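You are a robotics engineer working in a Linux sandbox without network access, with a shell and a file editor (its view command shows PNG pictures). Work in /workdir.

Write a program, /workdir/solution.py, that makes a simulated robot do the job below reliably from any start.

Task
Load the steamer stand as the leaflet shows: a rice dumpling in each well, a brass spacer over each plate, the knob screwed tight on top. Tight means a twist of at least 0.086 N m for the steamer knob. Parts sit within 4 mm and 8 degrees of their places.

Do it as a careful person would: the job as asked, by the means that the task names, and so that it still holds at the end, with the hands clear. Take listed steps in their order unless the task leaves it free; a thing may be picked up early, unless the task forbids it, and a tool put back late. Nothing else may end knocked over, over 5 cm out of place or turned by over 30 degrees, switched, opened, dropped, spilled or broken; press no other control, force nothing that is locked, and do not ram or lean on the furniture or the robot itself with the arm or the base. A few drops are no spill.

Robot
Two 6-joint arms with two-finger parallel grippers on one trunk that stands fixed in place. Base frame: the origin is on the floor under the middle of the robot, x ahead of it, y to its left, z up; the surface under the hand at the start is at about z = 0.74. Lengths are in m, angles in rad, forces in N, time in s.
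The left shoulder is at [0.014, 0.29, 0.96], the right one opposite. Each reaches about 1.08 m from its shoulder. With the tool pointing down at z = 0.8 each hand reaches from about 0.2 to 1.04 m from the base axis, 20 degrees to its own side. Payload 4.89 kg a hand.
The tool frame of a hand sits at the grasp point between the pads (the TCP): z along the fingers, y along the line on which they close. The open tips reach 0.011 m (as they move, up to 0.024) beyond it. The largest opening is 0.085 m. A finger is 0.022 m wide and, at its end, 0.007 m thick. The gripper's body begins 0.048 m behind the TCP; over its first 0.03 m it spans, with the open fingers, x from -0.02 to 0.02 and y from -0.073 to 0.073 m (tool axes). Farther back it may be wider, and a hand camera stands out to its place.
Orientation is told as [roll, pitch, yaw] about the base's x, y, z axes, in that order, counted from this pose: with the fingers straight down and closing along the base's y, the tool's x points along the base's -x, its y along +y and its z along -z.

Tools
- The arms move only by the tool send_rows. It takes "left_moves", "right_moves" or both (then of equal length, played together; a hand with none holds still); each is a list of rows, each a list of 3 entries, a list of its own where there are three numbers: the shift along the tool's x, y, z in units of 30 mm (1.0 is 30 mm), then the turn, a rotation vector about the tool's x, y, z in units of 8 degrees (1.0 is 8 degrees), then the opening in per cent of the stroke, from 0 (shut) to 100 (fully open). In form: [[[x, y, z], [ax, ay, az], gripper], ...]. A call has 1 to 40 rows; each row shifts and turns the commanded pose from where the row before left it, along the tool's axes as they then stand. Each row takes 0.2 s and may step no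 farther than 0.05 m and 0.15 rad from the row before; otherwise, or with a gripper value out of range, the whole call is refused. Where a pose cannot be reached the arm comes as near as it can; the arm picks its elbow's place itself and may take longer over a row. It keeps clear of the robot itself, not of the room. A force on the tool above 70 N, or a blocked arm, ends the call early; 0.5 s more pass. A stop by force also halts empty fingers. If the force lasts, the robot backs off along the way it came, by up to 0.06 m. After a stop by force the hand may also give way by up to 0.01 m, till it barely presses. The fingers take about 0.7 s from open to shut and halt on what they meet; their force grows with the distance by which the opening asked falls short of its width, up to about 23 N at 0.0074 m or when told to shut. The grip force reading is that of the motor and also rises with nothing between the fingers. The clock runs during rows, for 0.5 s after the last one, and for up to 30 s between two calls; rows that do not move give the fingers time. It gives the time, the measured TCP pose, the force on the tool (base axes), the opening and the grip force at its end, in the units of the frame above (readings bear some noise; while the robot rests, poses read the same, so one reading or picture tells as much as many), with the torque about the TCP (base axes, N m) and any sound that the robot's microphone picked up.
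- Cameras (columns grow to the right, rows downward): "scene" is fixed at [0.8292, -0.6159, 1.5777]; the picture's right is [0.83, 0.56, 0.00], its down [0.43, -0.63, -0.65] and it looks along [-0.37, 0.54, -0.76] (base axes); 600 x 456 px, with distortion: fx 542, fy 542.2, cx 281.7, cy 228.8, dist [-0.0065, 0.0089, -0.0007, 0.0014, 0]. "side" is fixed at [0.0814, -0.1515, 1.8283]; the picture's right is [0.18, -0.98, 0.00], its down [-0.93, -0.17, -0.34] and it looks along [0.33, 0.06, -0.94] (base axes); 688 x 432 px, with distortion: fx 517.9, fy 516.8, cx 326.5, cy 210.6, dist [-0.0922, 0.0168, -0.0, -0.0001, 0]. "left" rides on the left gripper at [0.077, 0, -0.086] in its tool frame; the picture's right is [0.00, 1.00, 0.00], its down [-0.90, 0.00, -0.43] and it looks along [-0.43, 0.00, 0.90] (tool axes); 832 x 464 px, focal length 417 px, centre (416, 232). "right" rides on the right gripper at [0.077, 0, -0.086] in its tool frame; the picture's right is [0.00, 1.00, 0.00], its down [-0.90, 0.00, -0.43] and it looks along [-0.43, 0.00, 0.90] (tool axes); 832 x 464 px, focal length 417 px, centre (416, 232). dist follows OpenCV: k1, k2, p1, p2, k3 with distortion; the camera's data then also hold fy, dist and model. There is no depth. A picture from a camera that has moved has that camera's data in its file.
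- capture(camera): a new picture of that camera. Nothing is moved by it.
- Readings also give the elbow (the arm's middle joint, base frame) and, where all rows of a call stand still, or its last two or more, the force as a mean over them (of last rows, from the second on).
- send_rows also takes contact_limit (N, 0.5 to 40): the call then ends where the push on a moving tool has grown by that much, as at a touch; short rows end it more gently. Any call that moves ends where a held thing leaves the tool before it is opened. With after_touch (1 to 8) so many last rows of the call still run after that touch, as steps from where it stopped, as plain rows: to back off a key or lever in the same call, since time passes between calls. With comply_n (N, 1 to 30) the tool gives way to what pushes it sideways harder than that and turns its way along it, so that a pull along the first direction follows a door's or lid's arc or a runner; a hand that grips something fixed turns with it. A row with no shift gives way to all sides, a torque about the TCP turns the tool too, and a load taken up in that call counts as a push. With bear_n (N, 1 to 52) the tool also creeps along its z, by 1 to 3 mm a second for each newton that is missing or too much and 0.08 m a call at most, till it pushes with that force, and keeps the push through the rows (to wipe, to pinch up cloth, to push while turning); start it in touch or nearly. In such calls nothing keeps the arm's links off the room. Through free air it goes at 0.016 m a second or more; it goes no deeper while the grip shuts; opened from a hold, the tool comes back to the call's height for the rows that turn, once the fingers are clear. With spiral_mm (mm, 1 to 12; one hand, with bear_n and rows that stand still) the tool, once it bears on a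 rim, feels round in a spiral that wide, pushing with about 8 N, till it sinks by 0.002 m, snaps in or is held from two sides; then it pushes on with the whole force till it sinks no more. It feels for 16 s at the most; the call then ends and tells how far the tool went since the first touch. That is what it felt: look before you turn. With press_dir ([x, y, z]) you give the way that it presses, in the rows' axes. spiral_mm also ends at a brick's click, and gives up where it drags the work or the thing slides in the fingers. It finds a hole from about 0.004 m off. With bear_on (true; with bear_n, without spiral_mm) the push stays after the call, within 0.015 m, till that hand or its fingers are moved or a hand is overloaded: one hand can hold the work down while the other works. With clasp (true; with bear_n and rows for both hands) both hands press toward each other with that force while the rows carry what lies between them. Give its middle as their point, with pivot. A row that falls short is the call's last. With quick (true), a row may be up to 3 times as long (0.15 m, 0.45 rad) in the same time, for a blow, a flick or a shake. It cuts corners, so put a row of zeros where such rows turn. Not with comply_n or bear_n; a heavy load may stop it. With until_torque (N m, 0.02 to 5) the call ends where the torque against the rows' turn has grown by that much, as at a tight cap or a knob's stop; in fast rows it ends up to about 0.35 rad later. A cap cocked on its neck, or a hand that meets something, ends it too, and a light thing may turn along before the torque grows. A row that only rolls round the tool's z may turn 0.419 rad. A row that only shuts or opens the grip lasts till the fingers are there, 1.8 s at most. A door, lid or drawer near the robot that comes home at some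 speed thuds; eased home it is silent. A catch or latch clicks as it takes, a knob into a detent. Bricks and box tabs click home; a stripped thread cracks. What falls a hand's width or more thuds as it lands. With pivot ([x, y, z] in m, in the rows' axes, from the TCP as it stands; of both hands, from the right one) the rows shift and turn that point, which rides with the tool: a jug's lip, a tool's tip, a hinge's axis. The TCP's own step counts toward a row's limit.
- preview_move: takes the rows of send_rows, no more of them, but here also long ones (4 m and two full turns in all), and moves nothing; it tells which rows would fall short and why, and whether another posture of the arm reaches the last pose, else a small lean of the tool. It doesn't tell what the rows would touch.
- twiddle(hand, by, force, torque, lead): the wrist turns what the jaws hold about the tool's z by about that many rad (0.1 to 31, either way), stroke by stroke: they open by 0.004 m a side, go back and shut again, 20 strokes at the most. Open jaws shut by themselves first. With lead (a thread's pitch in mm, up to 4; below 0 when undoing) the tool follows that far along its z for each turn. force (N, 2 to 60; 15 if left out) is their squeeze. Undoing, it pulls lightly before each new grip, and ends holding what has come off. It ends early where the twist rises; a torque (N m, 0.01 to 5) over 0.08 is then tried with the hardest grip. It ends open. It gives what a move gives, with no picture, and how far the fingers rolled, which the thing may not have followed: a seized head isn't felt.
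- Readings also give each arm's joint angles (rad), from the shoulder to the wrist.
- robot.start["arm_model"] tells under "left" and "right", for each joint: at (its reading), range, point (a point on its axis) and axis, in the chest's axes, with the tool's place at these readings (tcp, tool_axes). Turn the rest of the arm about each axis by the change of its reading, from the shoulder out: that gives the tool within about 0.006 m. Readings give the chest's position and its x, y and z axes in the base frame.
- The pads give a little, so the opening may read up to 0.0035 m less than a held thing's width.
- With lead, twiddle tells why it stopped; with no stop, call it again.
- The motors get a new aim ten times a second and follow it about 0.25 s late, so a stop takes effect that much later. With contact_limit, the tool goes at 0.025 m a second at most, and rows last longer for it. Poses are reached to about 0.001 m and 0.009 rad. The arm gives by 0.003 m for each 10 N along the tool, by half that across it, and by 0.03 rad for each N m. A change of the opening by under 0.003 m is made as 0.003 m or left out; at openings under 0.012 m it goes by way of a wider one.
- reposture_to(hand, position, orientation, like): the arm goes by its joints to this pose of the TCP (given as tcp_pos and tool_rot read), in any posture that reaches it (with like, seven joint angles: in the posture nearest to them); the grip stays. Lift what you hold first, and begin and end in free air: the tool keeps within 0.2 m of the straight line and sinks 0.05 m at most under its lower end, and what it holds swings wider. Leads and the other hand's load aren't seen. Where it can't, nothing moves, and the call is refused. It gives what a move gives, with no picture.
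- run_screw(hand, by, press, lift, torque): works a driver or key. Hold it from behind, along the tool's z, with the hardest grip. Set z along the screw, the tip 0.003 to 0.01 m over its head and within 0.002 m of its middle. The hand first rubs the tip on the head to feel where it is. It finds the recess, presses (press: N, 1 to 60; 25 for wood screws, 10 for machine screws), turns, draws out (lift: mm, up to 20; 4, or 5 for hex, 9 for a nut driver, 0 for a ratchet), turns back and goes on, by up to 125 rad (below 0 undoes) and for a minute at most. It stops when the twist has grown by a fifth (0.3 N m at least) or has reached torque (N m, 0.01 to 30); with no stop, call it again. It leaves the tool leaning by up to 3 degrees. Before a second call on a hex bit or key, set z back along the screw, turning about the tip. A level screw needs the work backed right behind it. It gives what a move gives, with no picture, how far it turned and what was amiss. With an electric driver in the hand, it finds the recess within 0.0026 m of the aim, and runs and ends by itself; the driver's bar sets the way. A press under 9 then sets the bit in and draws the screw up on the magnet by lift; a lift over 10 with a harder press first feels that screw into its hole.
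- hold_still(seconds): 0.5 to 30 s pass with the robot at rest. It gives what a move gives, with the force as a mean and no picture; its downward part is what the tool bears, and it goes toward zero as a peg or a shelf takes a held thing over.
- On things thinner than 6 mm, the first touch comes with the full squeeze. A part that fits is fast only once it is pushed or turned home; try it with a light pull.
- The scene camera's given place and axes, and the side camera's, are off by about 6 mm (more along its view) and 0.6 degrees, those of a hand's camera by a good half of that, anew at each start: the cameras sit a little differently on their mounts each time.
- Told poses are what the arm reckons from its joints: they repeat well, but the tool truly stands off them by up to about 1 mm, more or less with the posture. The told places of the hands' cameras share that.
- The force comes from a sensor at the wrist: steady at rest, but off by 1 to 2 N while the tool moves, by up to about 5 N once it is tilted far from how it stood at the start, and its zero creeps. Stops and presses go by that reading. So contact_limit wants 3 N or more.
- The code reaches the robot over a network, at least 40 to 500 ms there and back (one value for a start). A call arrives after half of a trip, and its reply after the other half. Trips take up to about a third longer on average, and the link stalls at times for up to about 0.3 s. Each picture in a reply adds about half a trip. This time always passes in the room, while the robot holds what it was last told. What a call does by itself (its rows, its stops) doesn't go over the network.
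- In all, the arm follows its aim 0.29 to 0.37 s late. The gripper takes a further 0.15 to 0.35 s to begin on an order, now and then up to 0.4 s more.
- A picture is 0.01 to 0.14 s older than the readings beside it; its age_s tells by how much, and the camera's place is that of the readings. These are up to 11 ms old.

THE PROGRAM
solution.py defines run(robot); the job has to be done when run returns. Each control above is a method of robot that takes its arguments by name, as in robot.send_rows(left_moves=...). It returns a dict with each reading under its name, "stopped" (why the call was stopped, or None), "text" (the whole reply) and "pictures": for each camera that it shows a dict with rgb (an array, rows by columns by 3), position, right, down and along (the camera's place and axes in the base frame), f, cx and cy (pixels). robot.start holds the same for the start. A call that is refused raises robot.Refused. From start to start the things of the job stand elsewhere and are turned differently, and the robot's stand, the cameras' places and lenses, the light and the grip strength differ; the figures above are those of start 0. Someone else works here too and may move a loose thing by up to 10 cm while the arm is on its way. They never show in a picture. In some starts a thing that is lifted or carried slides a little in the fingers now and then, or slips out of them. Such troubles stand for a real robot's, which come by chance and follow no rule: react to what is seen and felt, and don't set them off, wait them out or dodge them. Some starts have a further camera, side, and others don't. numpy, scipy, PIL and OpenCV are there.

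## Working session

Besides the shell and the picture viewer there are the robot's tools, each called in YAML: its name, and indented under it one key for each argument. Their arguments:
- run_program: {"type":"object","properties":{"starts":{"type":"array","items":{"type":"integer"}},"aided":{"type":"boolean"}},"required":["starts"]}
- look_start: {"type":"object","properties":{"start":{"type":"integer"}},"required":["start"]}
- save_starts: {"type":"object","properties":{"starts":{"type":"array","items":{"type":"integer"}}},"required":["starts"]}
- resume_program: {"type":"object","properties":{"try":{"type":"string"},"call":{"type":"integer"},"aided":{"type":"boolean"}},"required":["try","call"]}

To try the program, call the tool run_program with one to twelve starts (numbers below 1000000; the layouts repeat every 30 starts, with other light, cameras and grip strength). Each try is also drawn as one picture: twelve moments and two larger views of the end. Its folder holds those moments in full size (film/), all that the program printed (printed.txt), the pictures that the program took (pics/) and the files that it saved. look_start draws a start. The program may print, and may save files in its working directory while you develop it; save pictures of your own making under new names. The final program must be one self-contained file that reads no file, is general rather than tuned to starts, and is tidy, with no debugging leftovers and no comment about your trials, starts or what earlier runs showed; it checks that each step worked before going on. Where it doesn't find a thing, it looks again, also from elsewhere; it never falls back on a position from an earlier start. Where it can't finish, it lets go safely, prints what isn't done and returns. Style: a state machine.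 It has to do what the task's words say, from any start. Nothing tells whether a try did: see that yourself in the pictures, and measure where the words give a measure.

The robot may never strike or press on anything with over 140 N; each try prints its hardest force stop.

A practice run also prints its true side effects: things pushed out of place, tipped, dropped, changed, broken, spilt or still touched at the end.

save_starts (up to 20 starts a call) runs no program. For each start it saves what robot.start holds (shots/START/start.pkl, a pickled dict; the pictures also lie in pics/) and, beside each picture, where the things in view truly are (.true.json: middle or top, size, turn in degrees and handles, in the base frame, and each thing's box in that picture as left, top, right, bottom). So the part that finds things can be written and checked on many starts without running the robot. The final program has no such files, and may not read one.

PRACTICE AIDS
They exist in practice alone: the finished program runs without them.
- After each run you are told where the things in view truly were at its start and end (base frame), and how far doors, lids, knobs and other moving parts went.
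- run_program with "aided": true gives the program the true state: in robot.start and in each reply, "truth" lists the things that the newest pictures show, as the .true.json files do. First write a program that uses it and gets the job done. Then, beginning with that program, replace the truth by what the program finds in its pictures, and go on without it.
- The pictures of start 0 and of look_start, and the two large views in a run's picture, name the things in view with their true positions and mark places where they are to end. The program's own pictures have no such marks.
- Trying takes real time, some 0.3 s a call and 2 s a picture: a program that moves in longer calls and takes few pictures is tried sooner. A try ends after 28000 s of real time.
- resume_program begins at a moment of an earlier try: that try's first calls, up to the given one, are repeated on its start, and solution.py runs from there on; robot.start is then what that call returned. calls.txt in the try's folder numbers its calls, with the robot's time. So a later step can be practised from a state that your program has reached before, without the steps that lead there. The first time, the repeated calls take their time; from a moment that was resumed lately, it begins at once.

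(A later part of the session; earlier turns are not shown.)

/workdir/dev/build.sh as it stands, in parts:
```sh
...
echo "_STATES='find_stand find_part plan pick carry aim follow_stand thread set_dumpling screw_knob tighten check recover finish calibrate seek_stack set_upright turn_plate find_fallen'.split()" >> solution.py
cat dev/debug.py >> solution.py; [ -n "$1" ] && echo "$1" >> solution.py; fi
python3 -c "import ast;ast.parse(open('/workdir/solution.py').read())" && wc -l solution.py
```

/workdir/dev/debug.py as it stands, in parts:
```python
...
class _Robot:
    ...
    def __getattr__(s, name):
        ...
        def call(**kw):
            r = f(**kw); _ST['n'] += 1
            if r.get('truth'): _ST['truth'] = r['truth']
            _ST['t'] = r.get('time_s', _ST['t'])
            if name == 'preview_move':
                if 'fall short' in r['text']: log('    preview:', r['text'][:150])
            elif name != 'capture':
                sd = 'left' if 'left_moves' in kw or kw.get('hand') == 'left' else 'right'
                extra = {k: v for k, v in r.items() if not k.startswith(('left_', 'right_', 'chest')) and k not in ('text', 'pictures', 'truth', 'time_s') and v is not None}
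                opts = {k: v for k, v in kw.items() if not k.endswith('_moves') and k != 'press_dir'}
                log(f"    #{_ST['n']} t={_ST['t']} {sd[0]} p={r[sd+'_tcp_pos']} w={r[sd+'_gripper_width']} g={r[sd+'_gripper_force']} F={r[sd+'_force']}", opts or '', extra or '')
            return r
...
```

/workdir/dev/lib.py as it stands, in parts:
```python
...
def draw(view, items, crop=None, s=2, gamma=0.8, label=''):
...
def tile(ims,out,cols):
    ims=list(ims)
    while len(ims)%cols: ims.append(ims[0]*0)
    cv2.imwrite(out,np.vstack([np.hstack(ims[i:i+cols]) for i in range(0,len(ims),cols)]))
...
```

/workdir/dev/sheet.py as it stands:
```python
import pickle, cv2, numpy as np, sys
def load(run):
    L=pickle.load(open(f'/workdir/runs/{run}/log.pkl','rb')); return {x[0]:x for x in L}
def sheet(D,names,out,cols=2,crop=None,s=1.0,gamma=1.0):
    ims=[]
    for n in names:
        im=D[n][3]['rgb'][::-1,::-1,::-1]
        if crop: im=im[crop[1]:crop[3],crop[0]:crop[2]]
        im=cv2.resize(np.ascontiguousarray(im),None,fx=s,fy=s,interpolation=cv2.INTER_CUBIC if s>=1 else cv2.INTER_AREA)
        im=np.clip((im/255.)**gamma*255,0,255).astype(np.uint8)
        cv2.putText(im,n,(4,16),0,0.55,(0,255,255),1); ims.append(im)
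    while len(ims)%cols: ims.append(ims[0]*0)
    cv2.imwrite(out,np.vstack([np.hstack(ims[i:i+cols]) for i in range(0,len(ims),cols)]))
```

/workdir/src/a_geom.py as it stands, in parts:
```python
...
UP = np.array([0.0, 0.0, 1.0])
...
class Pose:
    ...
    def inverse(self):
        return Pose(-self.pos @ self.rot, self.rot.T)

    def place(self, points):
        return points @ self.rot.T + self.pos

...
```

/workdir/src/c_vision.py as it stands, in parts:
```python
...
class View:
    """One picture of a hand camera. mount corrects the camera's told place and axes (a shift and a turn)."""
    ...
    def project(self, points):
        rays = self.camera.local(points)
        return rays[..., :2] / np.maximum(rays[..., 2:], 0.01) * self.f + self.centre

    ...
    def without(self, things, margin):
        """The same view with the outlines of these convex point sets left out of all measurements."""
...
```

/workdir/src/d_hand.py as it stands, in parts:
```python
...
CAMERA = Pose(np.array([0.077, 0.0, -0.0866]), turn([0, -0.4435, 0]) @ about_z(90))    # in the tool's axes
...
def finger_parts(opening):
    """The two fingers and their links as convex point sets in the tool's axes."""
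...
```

```bash
cd /workdir; sed -n 1,215p runs/010_start0/log.txt | cut -c1-210
```

```text
find_stand [plate of tier 1] t=0 call=0 cpu=0
seek_stack [plate of tier 1] t=0 call=0 cpu=0
    #1 t=1.8 r p=[0.4494, -0.5605, 1.0797] w=0.0852 g=0.1 F=[-0.2, 0.2, -0.1]  {"right joints allow a turn about the tool's z of": [3.665, -2.269]}
    #2 t=3.2 l p=[0.5233, 0.1497, 1.0504] w=0.0852 g=0.1 F=[-0.8, -0.1, -0.3]  {"left joints allow a turn about the tool's z of": [3.142, -2.793]}
    #3 look left yaw=-0
      detect stand 0.91@0.449,0.021
    #4 t=6.5 l p=[0.4082, 0.022, 0.9703] w=0.0852 g=0.1 F=[-0.6, 0.0, 0.2]  {"left joints allow a turn about the tool's z of": [3.491, -2.443]}
    #5 look left yaw=-0
      fit stand m=0.86 sh=1.00 sp=0 p=[450.6  21.8 737.7] lean=0.3 err=[ 0.9 -3.  -1.8] tilt=0 OK
      fit rod m=0.79 sh=1.00 sp=0 p=[451.5  22.2 896.7] lean=0.0  OK
      top [450.6  21.8 737.8] yaw=-6.1 err=[ 0.8 -3.  -1.7] tilt=0
find_part [plate of tier 1] t=6.5 call=5 cpu=2
    #6 t=9.2 l p=[0.4323, 0.2925, 1.0513] w=0.0852 g=0.0 F=[-1.2, 0.0, 0.0]  {"left joints allow a turn about the tool's z of": [2.967, -2.967]}
    #7 look left yaw=-0
      detect plate 0.78@0.381,0.377 0.78@0.538,0.284 0.72@0.372,0.207
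calibrate [plate of tier 1] t=9.2 call=7 cpu=3
    #9 t=12.4 l p=[0.5528, 0.2839, 0.9599] w=0.0852 g=0.1 F=[-0.7, 0.3, -0.2]  {"left joints allow a turn about the tool's z of": [2.967, -2.967]}
    #10 look left yaw=-0
      fit plate m=0.93 sh=1.00 sp=18 p=[539.  284.4 746.1] lean=0.6 err=[ 1.  -2.8 -1.9] tilt=0 dyaw=0.1 OK
    #12 t=15.7 l p=[0.5033, 0.2136, 0.9604] w=0.0852 g=0.0 F=[0.3, 0.8, 0.2]  {"left joints allow a turn about the tool's z of": [4.363, -1.571]}
    #13 look left yaw=65
      fit plate m=0.88 sh=1.00 sp=18 p=[540.6 287.2 746.3] lean=0.3 err=[ 2.6  0.2 -1.7] tilt=0 dyaw=0.1 OK
    #15 t=20.7 l p=[0.505, 0.3541, 0.9601] w=0.0852 g=0.1 F=[-0.1, -0.9, -0.2]  {"left joints allow a turn about the tool's z of": [1.571, -4.363]}
    #16 look left yaw=-66
      fit plate m=0.91 sh=1.00 sp=18 p=[536.6 284.2 747.2] lean=0.2 err=[-1.3 -2.8 -0.8] tilt=0 dyaw=0.2 OK
      mount [ 3.1 -1.7 -1.7 -2.3 -3.2  3.6]
find_part [plate of tier 1] t=20.7 call=16 cpu=4
    #17 t=23.8 l p=[0.4325, 0.2888, 1.0493] w=0.0852 g=0.1 F=[-0.9, -0.4, -0.5]  {"left joints allow a turn about the tool's z of": [2.967, -2.967]}
    #18 look left yaw=0
      detect plate 0.80@0.380,0.378 0.79@0.537,0.285 0.71@0.371,0.209
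plan [plate of tier 1] t=23.8 call=18 cpu=5
      grasp p=[533.3 281.3 785.9] yaw=40 twist=55 well=None seat_yaw=-45 gap=29.5
pick [plate of tier 1] t=23.8 call=20 cpu=5
    #21 t=29.4 l p=[0.5315, 0.2834, 0.8294] w=0.0417 g=0.1 F=[1.4, 0.3, 0.9]  {"left joints allow a turn about the tool's z of": [3.84, -2.094]}
    #22 look left yaw=40
      fit plate m=0.89 sh=0.85 sp=15 p=[537.8 287.9 748.2] lean=0.5 err=[-0.1  0.8  0.2] tilt=0 dyaw=-0.0 OK
    #23 t=30.7 l p=[0.5324, 0.2826, 0.8153] w=0.0417 g=0.0 F=[1.5, 0.4, 0.9]  {"left joints allow a turn about the tool's z of": [3.84, -2.094]}
    #24 t=32.7 l p=[0.532, 0.2831, 0.7863] w=0.0417 g=0.0 F=[1.2, 0.6, 0.8] {'contact_limit': 3.5} {"left joints allow a turn about the tool's z of": [3.84, -2.094]}
    #25 t=35.0 l p=[0.5319, 0.2832, 0.7862] w=0.024 g=23.1 F=[1.0, 0.7, 0.8]  {"left joints allow a turn about the tool's z of": [3.84, -2.094]}
carry [plate of tier 1] t=35.0 call=25 cpu=5
    #26 t=36.4 l p=[0.532, 0.2832, 0.8268] w=0.024 g=23.2 F=[1.4, 0.8, -0.5]  {"left joints allow a turn about the tool's z of": [3.84, -2.094]}
    #27 t=40.8 l p=[0.3725, 0.0371, 0.9612] w=0.024 g=22.8 F=[0.4, -0.7, -1.0]  {"left joints allow a turn about the tool's z of": [3.491, -2.443]}
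aim [plate of tier 1] t=40.8 call=27 cpu=5
    #28 look left yaw=-12
      fit plate m=0.63 sh=1.00 sp=12 p=[381.3  36.2 923.2] lean=0.5 err=[1.2 0.1 0.2] tilt=0 dyaw=-0.5 OK
      held [18.   0.7 35. ] moved [ 1.8  0.3 -0.3] [-0.1 -0.2 -0.1] err=[0.9 0.2 0.3] tilt=0 dyaw=-0.5
      fit stand m=0.88 sh=0.45 sp=0 p=[450.9  25.4 739.5] lean=0.5 err=[0.3 0.3 0. ] tilt=0 OK
    #29 t=43.2 l p=[0.3923, 0.0732, 0.9631] w=0.024 g=23.1 F=[-0.7, -2.5, -0.9]  {"left joints allow a turn about the tool's z of": [2.793, -3.142]}
    #30 look left yaw=-42
      fit plate m=0.64 sh=1.00 sp=13 p=[399.4  68.5 925.4] lean=0.5 err=[ 1.4 -0.4  0.4] tilt=1 dyaw=-0.9 OK
      held [17.7  0.8 35.4] moved [ 0.4 -0.2 -0.2] [-0.  -0.  -0.1] err=[ 1.3 -0.4  0.4] tilt=1 dyaw=-1.0
      fit stand m=0.89 sh=0.49 sp=0 p=[450.9  24.7 739.8] lean=0.5 err=[ 0.2 -0.1  0.3] tilt=0 OK
      top [450.6  25.2 740.1] yaw=-5.2 err=[0.  0.2 0.6] tilt=0
thread [plate of tier 1] t=43.2 call=30 cpu=6
    #31 t=45.3 l p=[0.4436, 0.0295, 0.9502] w=0.024 g=23.0 F=[-0.9, -1.7, -1.0]  {"left joints allow a turn about the tool's z of": [2.793, -3.142]}
    #32 t=46.5 l p=[0.4439, 0.0297, 0.9415] w=0.024 g=22.7 F=[-0.8, -2.0, -0.7]  {"left joints allow a turn about the tool's z of": [2.793, -3.142]}
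    #33 t=48.3 l p=[0.4434, 0.0292, 0.9248] w=0.024 g=23.2 F=[-0.4, -1.9, -0.7] {'contact_limit': 4} {"left joints allow a turn about the tool's z of": [2.793, -3.142]}
    #34 t=54.9 l p=[0.4421, 0.0301, 0.7904] w=0.024 g=22.4 F=[-0.7, -2.1, 1.1] {'contact_limit': 5} {'stopped': "stopped in row 28 (left hand): the force on the tool changed by as much as was asked; the command
    #35 t=56.3 l p=[0.442, 0.0301, 0.7905] w=0.0363 g=0.1 F=[-0.8, -2.0, 0.4]  {"left joints allow a turn about the tool's z of": [2.793, -3.142]}
    #36 t=57.9 l p=[0.4097, 0.0574, 0.8465] w=0.0363 g=0.1 F=[0.0, -1.8, -0.1]  {"left joints allow a turn about the tool's z of": [2.793, -3.142]}
check [plate of tier 1] t=57.9 call=36 cpu=6
    #37 look left yaw=-41
      fit plate m=0.81 sh=0.96 sp=18 p=[448.4  25.7 752.3] lean=0.2 err=[ 0.4 -0.3  0.3] tilt=0 dyaw=-1.0 OK
      top [448.4  25.7 752.3] yaw=76.0 err=[ 0.4 -0.3  0.3] tilt=0 dyaw=-1.0
find_part [dumpling of tier 1] t=57.9 call=37 cpu=6
    #38 t=62.5 l p=[0.4498, 0.5598, 1.0813] w=0.0363 g=0.1 F=[-0.1, -0.3, -0.2]  {"left joints allow a turn about the tool's z of": [2.269, -3.665]}
    #39 t=66.5 r p=[0.4522, 0.0265, 0.9689] w=0.0852 g=0.1 F=[0.6, -0.3, 0.2]  {"right joints allow a turn about the tool's z of": [2.443, -3.491]}
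    #40 look right yaw=0
      fit plate m=0.85 sh=1.00 sp=18 p=[451.   21.1 747. ] lean=0.0 err=[ 3.  -4.9 -5. ] tilt=0 dyaw=-0.3 OK
      top [451.   21.1 747.1] yaw=76.7 err=[ 3.  -4.9 -4.9] tilt=0 dyaw=-0.3
calibrate [dumpling of tier 1] t=66.5 call=40 cpu=6
    #42 t=68.8 r p=[0.464, 0.0294, 0.9614] w=0.0852 g=0.1 F=[0.3, -0.6, 0.5]  {"right joints allow a turn about the tool's z of": [2.967, -2.967]}
    #43 look right yaw=35
      fit plate m=0.89 sh=1.00 sp=18 p=[452.6  24.4 746.9] lean=0.1 err=[ 4.7 -1.6 -5.1] tilt=0 dyaw=-0.4 OK
    #45 t=72.1 r p=[0.4652, -0.0558, 0.9611] w=0.0852 g=0.2 F=[-0.3, 0.6, -0.1]  {"right joints allow a turn about the tool's z of": [4.363, -1.745]}
    #46 look right yaw=-260
      fit plate m=0.81 sh=1.00 sp=18 p=[449.8  31.9 749.2] lean=0.3 err=[ 1.8  6.  -2.8] tilt=0 dyaw=-0.3 OK
    #48 t=75.7 r p=[0.3072, -0.033, 0.9609] w=0.0852 g=0.0 F=[-0.7, -0.2, -0.8]  {"right joints allow a turn about the tool's z of": [2.618, -3.316]}
    #49 look right yaw=20
      fit plate m=0.83 sh=1.00 sp=17 p=[454.5  23.4 750.5] lean=0.3 err=[ 6.5 -2.5 -1.5] tilt=0 dyaw=-0.5 OK
    #51 t=78.4 r p=[0.3841, 0.059, 0.9597] w=0.0852 g=0.0 F=[-0.1, -0.4, -0.4]  {"right joints allow a turn about the tool's z of": [1.745, -4.363]}
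    #52 look right yaw=-30
      fit plate m=0.85 sh=1.00 sp=18 p=[449.8  18.6 750. ] lean=0.1 err=[ 1.8 -7.4 -2. ] tilt=0 dyaw=-0.4 OK
      mount [ 5.3 -4.  -5.1  0.  -3.3  5.4]
    #53 t=81.5 r p=[0.4349, -0.2481, 1.05] w=0.0852 g=0.1 F=[0.3, 0.3, 0.5]  {"right joints allow a turn about the tool's z of": [2.967, -3.142]}
    #54 look right yaw=0
      detect dumpling 1.00@0.421,-0.211 1.00@0.556,-0.155 1.00@0.512,-0.229 1.00@0.419,-0.299 0.98@0.489,-0.300 0.95@0.558,-0.323 0.95@0.582,-0.259 0.88@0.392,-0.127 0.84@0.475,-0.135 0.61@0.226,-0.071
      detect spacer 0.97@0.334,-0.209 0.90@0.317,-0.125 0.88@0.340,-0.250
      detect knob 0.60@0.282,-0.184
plan [dumpling of tier 1] t=81.5 call=54 cpu=10
      grasp p=[ 416.9 -212.1  779.8] yaw=10 twist=-2 well=1 seat_yaw=37 gap=25.9
pick [dumpling of tier 1] t=81.5 call=56 cpu=11
    #57 t=88.2 r p=[0.4182, -0.2114, 0.8248] w=0.048 g=0.0 F=[-0.4, 0.5, -0.2]  {"right joints allow a turn about the tool's z of": [2.967, -2.967]}
    #58 look right yaw=10
      fit dumpling m=0.44 sh=1.00 sp=0 p=[ 424.7 -207.6  749.1] lean=0.0 err=[-51.3 -19.6   5.6] tilt=0 no
  !! Trouble the part is not where it was
recover [dumpling of tier 1] t=88.2 call=58 cpu=11
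    #59 t=90.6 r p=[0.4187, -0.2117, 0.9613] w=0.0483 g=0.0 F=[-0.7, 0.4, -0.9]  {"right joints allow a turn about the tool's z of": [2.967, -2.967]}
find_part [dumpling of tier 1] t=90.6 call=59 cpu=11
    #60 t=92.4 r p=[0.4432, -0.2265, 1.0512] w=0.0852 g=0.0 F=[0.1, 0.2, 0.5]  {"right joints allow a turn about the tool's z of": [2.793, -3.142]}
    #61 look right yaw=0
      detect dumpling 1.00@0.494,-0.181 1.00@0.555,-0.154 1.00@0.512,-0.229 0.98@0.489,-0.299 0.95@0.474,-0.135 0.94@0.392,-0.126 0.91@0.582,-0.259 0.89@0.557,-0.322 0.78@0.418,-0.299 0.67@0.226,-0.016
      detect spacer 0.95@0.333,-0.209 0.87@0.317,-0.125
      detect knob 0.64@0.281,-0.183
plan [dumpling of tier 1] t=92.4 call=61 cpu=14
      grasp p=[ 551.  -155.2  779. ] yaw=10 twist=-5 well=1 seat_yaw=37 gap=16.1
pick [dumpling of tier 1] t=92.4 call=63 cpu=14
    #64 t=99.1 r p=[0.5518, -0.155, 0.8236] w=0.0483 g=0.0 F=[-0.7, -0.1, 0.0]  {"right joints allow a turn about the tool's z of": [2.967, -3.142]}
    #65 look right yaw=10
      fit dumpling m=0.95 sh=1.00 sp=0 p=[ 557.1 -152.1  745.1] lean=0.0 err=[-0.9  0.9  1.6] tilt=0 OK
    #66 t=100.4 r p=[0.5525, -0.1535, 0.8059] w=0.0483 g=0.1 F=[-0.9, -0.1, -0.3]  {"right joints allow a turn about the tool's z of": [2.967, -3.142]}
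    #67 t=102.4 r p=[0.5526, -0.154, 0.7784] w=0.0483 g=0.0 F=[-0.6, 0.3, -0.2] {'contact_limit': 3.5} {"right joints allow a turn about the tool's z of": [2.967, -3.142]}
    #68 t=103.8 r p=[0.5526, -0.154, 0.7786] w=0.0333 g=1.5 F=[-0.6, 0.7, 0.5]  {"right joints allow a turn about the tool's z of": [2.967, -3.142]}
carry [dumpling of tier 1] t=103.8 call=68 cpu=14
    #69 t=105.9 r p=[0.5523, -0.154, 0.8182] w=0.0225 g=0.0 F=[-0.5, 0.0, -0.7]  {'stopped': 'stopped in row 3 (right hand): the held thing left the tool; the commanded pose is now the measured one', "right joi
  !! Trouble stopped in row 3 (right hand): the held thing left the tool; the commanded pose is now the measured one
recover [dumpling of tier 1] t=105.9 call=69 cpu=14
    #70 t=107.1 r p=[0.5523, -0.154, 0.8183] w=0.0483 g=0.1 F=[-0.4, 0.2, -0.6]  {"right joints allow a turn about the tool's z of": [2.967, -3.142]}
    #71 t=109.5 r p=[0.5522, -0.154, 0.9612] w=0.0483 g=0.0 F=[-0.8, -0.2, -1.0]  {"right joints allow a turn about the tool's z of": [2.967, -3.142]}
check [dumpling of tier 1] t=109.5 call=71 cpu=14
    #72 t=111.5 r p=[0.4547, 0.0214, 0.9705] w=0.0852 g=0.0 F=[0.2, 0.0, 0.2]  {"right joints allow a turn about the tool's z of": [2.618, -3.316]}
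    #73 look right yaw=10
      fit plate m=0.91 sh=1.00 sp=18 p=[446.6  25.2 751.6] lean=0.1 err=[-1.4 -0.7 -0.4] tilt=0 dyaw=-0.7 OK
      top [446.5  25.3 751.8] yaw=76.3 err=[-1.4 -0.7 -0.2] tilt=0 dyaw=-0.7
      fit dumpling m=0.39 sh=1.00 sp=0 p=[447.6  64.3 754.4] lean=0.0 err=[ 54.6 190.3  10.9] tilt=0 no
      fit dumpling m=0.38 sh=1.00 sp=0 p=[406.   22.  754.7] lean=0.0 err=[ 13.  148.   11.2] tilt=0 no
      fit dumpling m=0.38 sh=1.00 sp=0 p=[475.1   5.4 754.3] lean=0.0 err=[ -0.9 139.4  10.8] tilt=0 no
find_part [dumpling of tier 1] t=111.5 call=73 cpu=15
    #74 t=114.0 r p=[0.4416, -0.2256, 1.0507] w=0.0852 g=0.0 F=[0.1, 0.6, 0.5]  {"right joints allow a turn about the tool's z of": [2.793, -3.142]}
    #75 look right yaw=-0
      detect dumpling 1.00@0.513,-0.229 1.00@0.557,-0.141 1.00@0.494,-0.181 0.94@0.392,-0.126 0.92@0.489,-0.299 0.91@0.558,-0.323 0.89@0.419,-0.299 0.88@0.475,-0.135 0.84@0.583,-0.260 0.62@0.225,-0.169
      detect spacer 0.92@0.317,-0.126 0.85@0.334,-0.210
      detect knob 0.61@0.282,-0.184
plan [dumpling of tier 1] t=114.0 call=75 cpu=17
      grasp p=[ 508.9 -227.2  773.3] yaw=-30 twist=-42 well=1 seat_yaw=36 gap=8.1
pick [dumpling of tier 1] t=114.0 call=77 cpu=18
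    #78 t=120.2 r p=[0.5107, -0.2269, 0.8181] w=0.0483 g=0.0 F=[-0.6, -0.3, -0.2]  {"right joints allow a turn about the tool's z of": [2.269, -3.665]}
    #79 look right yaw=-30
      fit dumpling m=1.00 sh=1.00 sp=0 p=[ 512.5 -227.2  745.4] lean=0.0 err=[-0.5  0.8  1.9] tilt=0 OK
    #80 t=121.4 r p=[0.5103, -0.2264, 0.8035] w=0.0483 g=0.0 F=[-0.2, 0.0, -0.1]  {"right joints allow a turn about the tool's z of": [2.269, -3.665]}
    #81 t=123.5 r p=[0.5103, -0.2261, 0.7746] w=0.0483 g=0.2 F=[-0.5, -0.4, 0.2] {'contact_limit': 3.5} {"right joints allow a turn about the tool's z of": [2.269, -3.665]}
    #82 t=124.9 r p=[0.5101, -0.2261, 0.7747] w=0.0327 g=3.2 F=[-0.6, -0.5, 0.5]  {"right joints allow a turn about the tool's z of": [2.269, -3.665]}
carry [dumpling of tier 1] t=124.9 call=82 cpu=18
    #83 t=126.3 r p=[0.5099, -0.226, 0.815] w=0.0327 g=2.3 F=[-0.3, -0.2, -1.1]  {"right joints allow a turn about the tool's z of": [2.269, -3.665]}
    #84 t=130.5 r p=[0.402, 0.0108, 0.9563] w=0.0327 g=2.5 F=[-0.7, 0.2, -0.8]  {"right joints allow a turn about the tool's z of": [2.967, -2.967]}
aim [dumpling of tier 1] t=130.5 call=84 cpu=18
    #85 look right yaw=36
      fit dumpling m=0.73 sh=1.00 sp=0 p=[407.   15.3 923.1] lean=1.0 err=[ 1.9  2.6 -2.4] tilt=0 OK
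      held [ 2.1  0.2 31.4] moved [0.3 0.4 0.3] [-0.8  0.1 12.8] err=[ 0.2  1.4 -0.4] tilt=0
      fit plate m=0.86 sh=0.95 sp=17 p=[446.2  25.6 751.7] lean=0.2 err=[-1.7 -0.5 -0.3] tilt=0 dyaw=-0.7 OK
      top [446.2  25.5 751.8] yaw=76.3 err=[-1.8 -0.5 -0.2] tilt=0 dyaw=-0.7
set_dumpling [dumpling of tier 1] t=130.5 call=85 cpu=18
    #86 t=132.6 r p=[0.402, 0.0109, 0.8261] w=0.0327 g=2.7 F=[-0.9, 0.3, 0.0]  {"right joints allow a turn about the tool's z of": [2.793, -3.316]}
    #87 look right yaw=23
      fit dumpling m=0.70 sh=1.00 sp=0 p=[406.   13.3 794.8] lean=0.4 err=[ 1.   0.2 -0.7] tilt=1 OK
      held [ 2.2 -0.4 31.6] moved [ 0.1 -0.5 -0.3] [-0.  -0.1 15.1] err=[ 1.2  0.3 -0.9] tilt=1
      fit plate m=0.84 sh=0.51 sp=12 p=[446.5  25.9 751.7] lean=0.2 err=[-1.5 -0.1 -0.3] tilt=0 dyaw=-0.7 OK
      top [446.4  25.9 751.7] yaw=76.3 err=[-1.5 -0.1 -0.3] tilt=0 dyaw=-0.7
    #88 t=135.3 r p=[0.4015, 0.0125, 0.8015] w=0.0327 g=2.7 F=[-1.0, 0.4, 0.0]  {"right joints allow a turn about the tool's z of": [2.443, -3.491]}
    #89 t=136.8 r p=[0.4011, 0.0133, 0.7892] w=0.0327 g=2.5 F=[-1.0, 0.1, -0.4] {'contact_limit': 3} {"right joints allow a turn about the tool's z of": [2.443, -3.491]}
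    #90 t=138.2 r p=[0.4011, 0.0133, 0.7892] w=0.0444 g=0.0 F=[-1.1, 0.1, -0.2]  {"right joints allow a turn about the tool's z of": [2.443, -3.491]}
    #91 t=139.6 r p=[0.4009, 0.0132, 0.829] w=0.0444 g=0.2 F=[-0.9, 0.3, -0.6]  {"right joints allow a turn about the tool's z of": [2.443, -3.491]}
check [dumpling of tier 1] t=139.6 call=91 cpu=18
    #92 t=142.2 r p=[0.4515, 0.0264, 0.9705] w=0.0852 g=0.2 F=[0.0, 0.5, 0.6]  {"right joints allow a turn about the tool's z of": [2.618, -3.316]}
    #93 look right yaw=8
      fit plate m=0.85 sh=1.00 sp=18 p=[446.5  25.3 751.7] lean=0.2 err=[-1.5 -0.7 -0.3] tilt=0 dyaw=0.2 OK
      top [446.4  25.3 751.8] yaw=76.2 err=[-1.6 -0.7 -0.2] tilt=0 dyaw=0.2
      fit dumpling m=0.39 sh=1.00 sp=0 p=[447.8  68.9 754.1] lean=0.0 err=[41.8 54.9 -0.4] tilt=2 no
      fit dumpling m=0.98 sh=1.00 sp=0 p=[404.   14.  756.4] lean=0.0 err=[-2.   0.   1.9] tilt=2 OK
      fit dumpling m=0.38 sh=1.00 sp=0 p=[481.9 -11.5 754.8] lean=0.0 err=[ 75.9 -25.5   0.3] tilt=2 no
      wells {1: array([-1.6,  0.6,  2. ])}
find_part [dumpling of tier 1] t=142.2 call=93 cpu=18
    #94 t=144.9 r p=[0.4431, -0.2271, 1.0509] w=0.0852 g=0.1 F=[0.3, 0.4, 0.9]  {"right joints allow a turn about the tool's z of": [2.793, -3.142]}
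    #95 look right yaw=0
      detect dumpling 1.00@0.494,-0.181 1.00@0.558,-0.141 0.95@0.489,-0.300 0.92@0.419,-0.299 0.91@0.392,-0.127 0.89@0.557,-0.323 0.88@0.475,-0.135 0.88@0.582,-0.259
      detect spacer 0.88@0.334,-0.210 0.87@0.317,-0.126
      detect knob 0.68@0.283,-0.184
plan [dumpling of tier 1] t=144.9 call=95 cpu=20
      grasp p=[ 484.7 -299.9  771.1] yaw=0 twist=2 well=2 seat_yaw=116 gap=10.3
pick [dumpling of tier 1] t=144.9 call=97 cpu=21
    #98 t=150.8 r p=[0.4855, -0.3003, 0.8165] w=0.0483 g=0.0 F=[-0.8, 0.2, 0.1]  {"right joints allow a turn about the tool's z of": [2.967, -2.967]}
    #99 look right yaw=-0
      fit dumpling m=0.86 sh=1.00 sp=0 p=[ 492.8 -297.   740.7] lean=0.0 err=[ 3.8 -0.  -2.8] tilt=0 OK
    #100 t=152.0 r p=[0.4833, -0.297, 0.8073] w=0.0483 g=0.0 F=[-0.5, -0.1, -0.3]  {"right joints allow a turn about the tool's z of": [2.967, -2.967]}
    #101 t=154.0 r p=[0.484, -0.2978, 0.7795] w=0.0483 g=0.0 F=[-0.5, 0.0, 0.0] {'contact_limit': 3.5} {"right joints allow a turn about the tool's z of": [2.967, -2.967]}
    #102 t=156.4 r p=[0.4837, -0.2976, 0.7793] w=0.042 g=0.1 F=[-0.8, -0.1, -0.3]  {'stopped': 'stopped in row 1 (right hand): the held thing left the tool; the commanded pose is now the measured one', "right j
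  !! Trouble stopped in row 1 (right hand): the held thing left the tool; the commanded pose is now the measured one
recover [dumpling of tier 1] t=156.4 call=102 cpu=21
    #103 t=157.8 r p=[0.4837, -0.2976, 0.7793] w=0.0483 g=0.1 F=[-0.7, 0.0, -0.1]  {"right joints allow a turn about the tool's z of": [2.967, -2.967]}
    #104 t=160.7 r p=[0.483, -0.2986, 0.9608] w=0.0483 g=0.1 F=[-0.8, -0.1, -0.7]  {"right joints allow a turn about the tool's z of": [2.967, -2.967]}
find_part [dumpling of tier 1] t=160.7 call=104 cpu=21
    #105 t=162.4 r p=[0.4423, -0.227, 1.0507] w=0.0852 g=0.1 F=[0.4, 0.4, 0.4]  {"right joints allow a turn about the tool's z of": [2.793, -3.142]}
    #106 look right yaw=-0
      detect dumpling 1.00@0.557,-0.141 1.00@0.494,-0.181 0.94@0.475,-0.135 0.92@0.489,-0.300 0.91@0.392,-0.126 0.91@0.419,-0.299 0.88@0.558,-0.323 0.84@0.583,-0.259 0.62@0.313,-0.120
      detect spacer 0.88@0.317,-0.125 0.82@0.334,-0.209
      detect knob 0.66@0.282,-0.183
plan [dumpling of tier 1] t=162.4 call=106 cpu=23
      grasp p=[ 490.1 -178.7  778.1] yaw=-30 twist=-48 well=2 seat_yaw=116 gap=8.2
pick [dumpling of tier 1] t=162.4 call=108 cpu=24
    #109 t=168.4 r p=[0.4908, -0.1785, 0.823] w=0.0483 g=0.1 F=[-0.4, -0.1, -0.2]  {"right joints allow a turn about the tool's z of": [2.094, -3.84]}
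    #110 look right yaw=-30
      fit dumpling m=0.98 sh=1.00 sp=0 p=[ 494.8 -179.3  745.6] lean=0.0 err=[-1.2  0.7  2.1] tilt=0 OK
    #111 t=169.7 r p=[0.4919, -0.1774, 0.8041] w=0.0483 g=0.1 F=[-0.7, 0.1, -0.1]  {"right joints allow a turn about the tool's z of": [2.094, -3.84]}
    #112 t=171.7 r p=[0.4922, -0.178, 0.777] w=0.0483 g=0.0 F=[-0.6, 0.2, -0.1] {'contact_limit': 3.5} {"right joints allow a turn about the tool's z of": [2.094, -3.84]}
    #113 t=174.0 r p=[0.4922, -0.1782, 0.7759] w=0.0357 g=1.9 F=[-0.4, -0.3, 0.1]  {'stopped': 'stopped in row 1 (right hand): the held thing left the tool; the commanded pose is now the measured one', "right j
  !! Trouble stopped in row 1 (right hand): the held thing left the tool; the commanded pose is now the measured one
recover [dumpling of tier 1] t=174.0 call=113 cpu=24
    #114 t=175.4 r p=[0.4921, -0.1782, 0.7759] w=0.048 g=0.1 F=[-0.5, -0.2, 0.1]  {"right joints allow a turn about the tool's z of": [2.094, -3.84]}
    #115 t=178.2 r p=[0.4923, -0.1789, 0.9609] w=0.048 g=0.2 F=[-0.5, 0.1, -0.9]  {"right joints allow a turn about the tool's z of": [2.094, -3.84]}
find_part [dumpling of tier 1] t=178.2 call=115 cpu=24
    #116 t=180.2 r p=[0.4426, -0.2262, 1.0506] w=0.0852 g=0.1 F=[1.0, 0.2, 0.8]  {"right joints allow a turn about the tool's z of": [2.793, -3.142]}
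    #117 look right yaw=0
      detect dumpling 1.00@0.494,-0.181 1.00@0.557,-0.141 0.92@0.489,-0.300 0.91@0.392,-0.126 0.88@0.475,-0.135 0.86@0.557,-0.323 0.83@0.419,-0.299 0.78@0.583,-0.260 0.59@0.343,0.166
      detect spacer 0.90@0.333,-0.209 0.85@0.317,-0.125
      detect knob 0.66@0.281,-0.184 0.55@0.230,-0.104
```

```bash
cd /workdir; python3 - <<'E'
p='dev/debug.py'; s=open(p).read()
s=s.replace("not k.startswith(('left_', 'right_', 'chest'))","not k.startswith(('left_', 'right_', 'chest')) and 'joints allow' not in k")
s=s.replace("opts or '', extra or '')","*[f'{k}={v}' for k, v in opts.items()], str(extra).replace('; the commanded pose is now the measured one', '').replace('the force on the tool changed by as much as was asked', 'TOUCH') if extra else '')")
s=s.replace("""p={r[sd+'_tcp_pos']} w={r[sd+'_gripper_width']} g={r[sd+'_gripper_force']} F={r[sd+'_force']}""","""{np.array(r[sd+'_tcp_pos'])*1000} w={r[sd+'_gripper_width']*1000:.1f} g={r[sd+'_gripper_force']} Fz={r[sd+'_force'][2]}""")
open(p,'w').write(s)
E
cat >> dev/lib.py <<'E'
import json, os
def run_dir(r): return glob.glob(f'/workdir/runs/{r}')[0]
def pic_of(run,n,side=None):
    f=glob.glob(f'{run_dir(run)}/pics/{n:03d}_{side or "*"}.png')[0]; j=json.load(open(f[:-4]+'.json'))
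    j['rgb']=cv2.imread(f)[:,:,::-1]; return j
def fits_of(run): return {p['n']:p for p in pickle.load(open(run_dir(run)+'/fits.pkl','rb'))}
def view_of(run,n,margin=3):
    P=fits_of(run)[n]; v=View(pic_of(run,n,P['side']),P['mount']); H=v.told@CAMERA.inverse()
    if margin: v=v.without([H.place(p) for p in finger_parts(P['width'])],margin)
    v.hand=H; v.rec=P; v.items=[(eval(k),Pose(p,r)) for k,p,r,m in P['fits']]
    return v
def show(run,ns,out='/workdir/view/a.png',cols=3,s=0.7,zoom=None,marks=True,gamma=0.8):
    ims=[]
    for n in ns:
        r,n=(run,n) if isinstance(n,int) else n
        v=view_of(r,n); lab=f"{r} #{n} {v.rec['state']}"
        crop=(416,232,740,464) if not zoom else (*v.project(v.items[0][1].place(UP*.012)),zoom,zoom)
        ims.append(draw(v,v.items if marks else [],crop,s,gamma,lab))
    tile(ims,out,cols)
E
ls runs/010_start0/pics | sed -n 9,14p; cat runs/010_start0/pics/065_right.json | cut -c1-400; grep -n -A1 "look right" runs/010_start23/log.txt | grep "fit dump" | cut -c1-140; python3 -c "
exec(open('dev/lib.py').read())
show('010_start0',[65,79,99,110,85,87],zoom=150,s=2.6,cols=3)"
```

```text
003_left.json
003_left.png
006_left.json
006_left.png
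008_left.json
008_left.png
120-      fit dumpling m=1.00 sh=1.00 sp=0 p=[ 410.6 -221.5  745.1] lean=0.0 err=[-1.4  0.5  1.6] tilt=0 OK
147-      fit dumpling m=0.41 sh=1.00 sp=0 p=[ 521.5 -288.9  742.7] lean=0.0 err=[50.5 11.1 -0.8] tilt=0 no
162-      fit dumpling m=1.00 sh=1.00 sp=0 p=[ 480.  -220.7  744.9] lean=0.0 err=[-1.   0.3  1.4] tilt=0 OK
171-      fit dumpling m=0.53 sh=1.00 sp=0 p=[455.  -10.3 925.6] lean=0.4 err=[-1.9 -2.2  4.1] tilt=1 no
178-      fit dumpling m=0.64 sh=1.00 sp=0 p=[455.2 -10.2 794.8] lean=1.1 err=[-1.9 -2.6  4.3] tilt=0 OK
206-      fit dumpling m=0.80 sh=1.00 sp=0 p=[ 416.6 -294.4  740.3] lean=0.0 err=[ 4.6 -0.5 -3.2] tilt=0 OK
225-      fit dumpling m=1.00 sh=1.00 sp=0 p=[ 469.9 -299.3  745.3] lean=0.0 err=[-1.1  0.7  1.8] tilt=0 OK
253-      fit dumpling m=1.00 sh=1.00 sp=0 p=[ 549.  -219.9  744.8] lean=0.0 err=[-1.   0.1  1.3] tilt=0 OK
262-      fit dumpling m=0.72 sh=1.00 sp=0 p=[525.4 -27.6 923.4] lean=0.8 err=[-1.6  1.2  0.9] tilt=1 OK
269-      fit dumpling m=0.53 sh=1.00 sp=0 p=[526.4 -30.6 799. ] lean=0.2 err=[-1.6 -0.6  6.5] tilt=0 no
297-      fit dumpling m=0.95 sh=1.00 sp=0 p=[ 573.1 -151.   745.2] lean=0.0 err=[-0.9  0.   1.7] tilt=0 OK
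306-      fit dumpling m=0.69 sh=1.00 sp=0 p=[507.7  40.1 923.3] lean=0.5 err=[-1.4 -1.7  0.8] tilt=0 OK
313-      fit dumpling m=0.72 sh=1.00 sp=0 p=[504.6  37.9 791.4] lean=1.0 err=[-3.3 -3.3 -1.1] tilt=1 OKcat: runs/010_start0/pics/065_right.json: No such file or directory
Traceback (most recent call last):
  File "<string>", line 3, in <module>
    show('010_start0',[65,79,99,110,85,87],zoom=150,s=2.6,cols=3)
    ~~~~^^^^^^^^^^^^^^^^^^^^^^^^^^^^^^^^^^^^^^^^^^^^^^^^^^^^^^^^^
  File "<string>", line 49, in show
  File "<string>", line 41, in view_of
  File "<string>", line 37, in pic_of
IndexError: list index out of range
```

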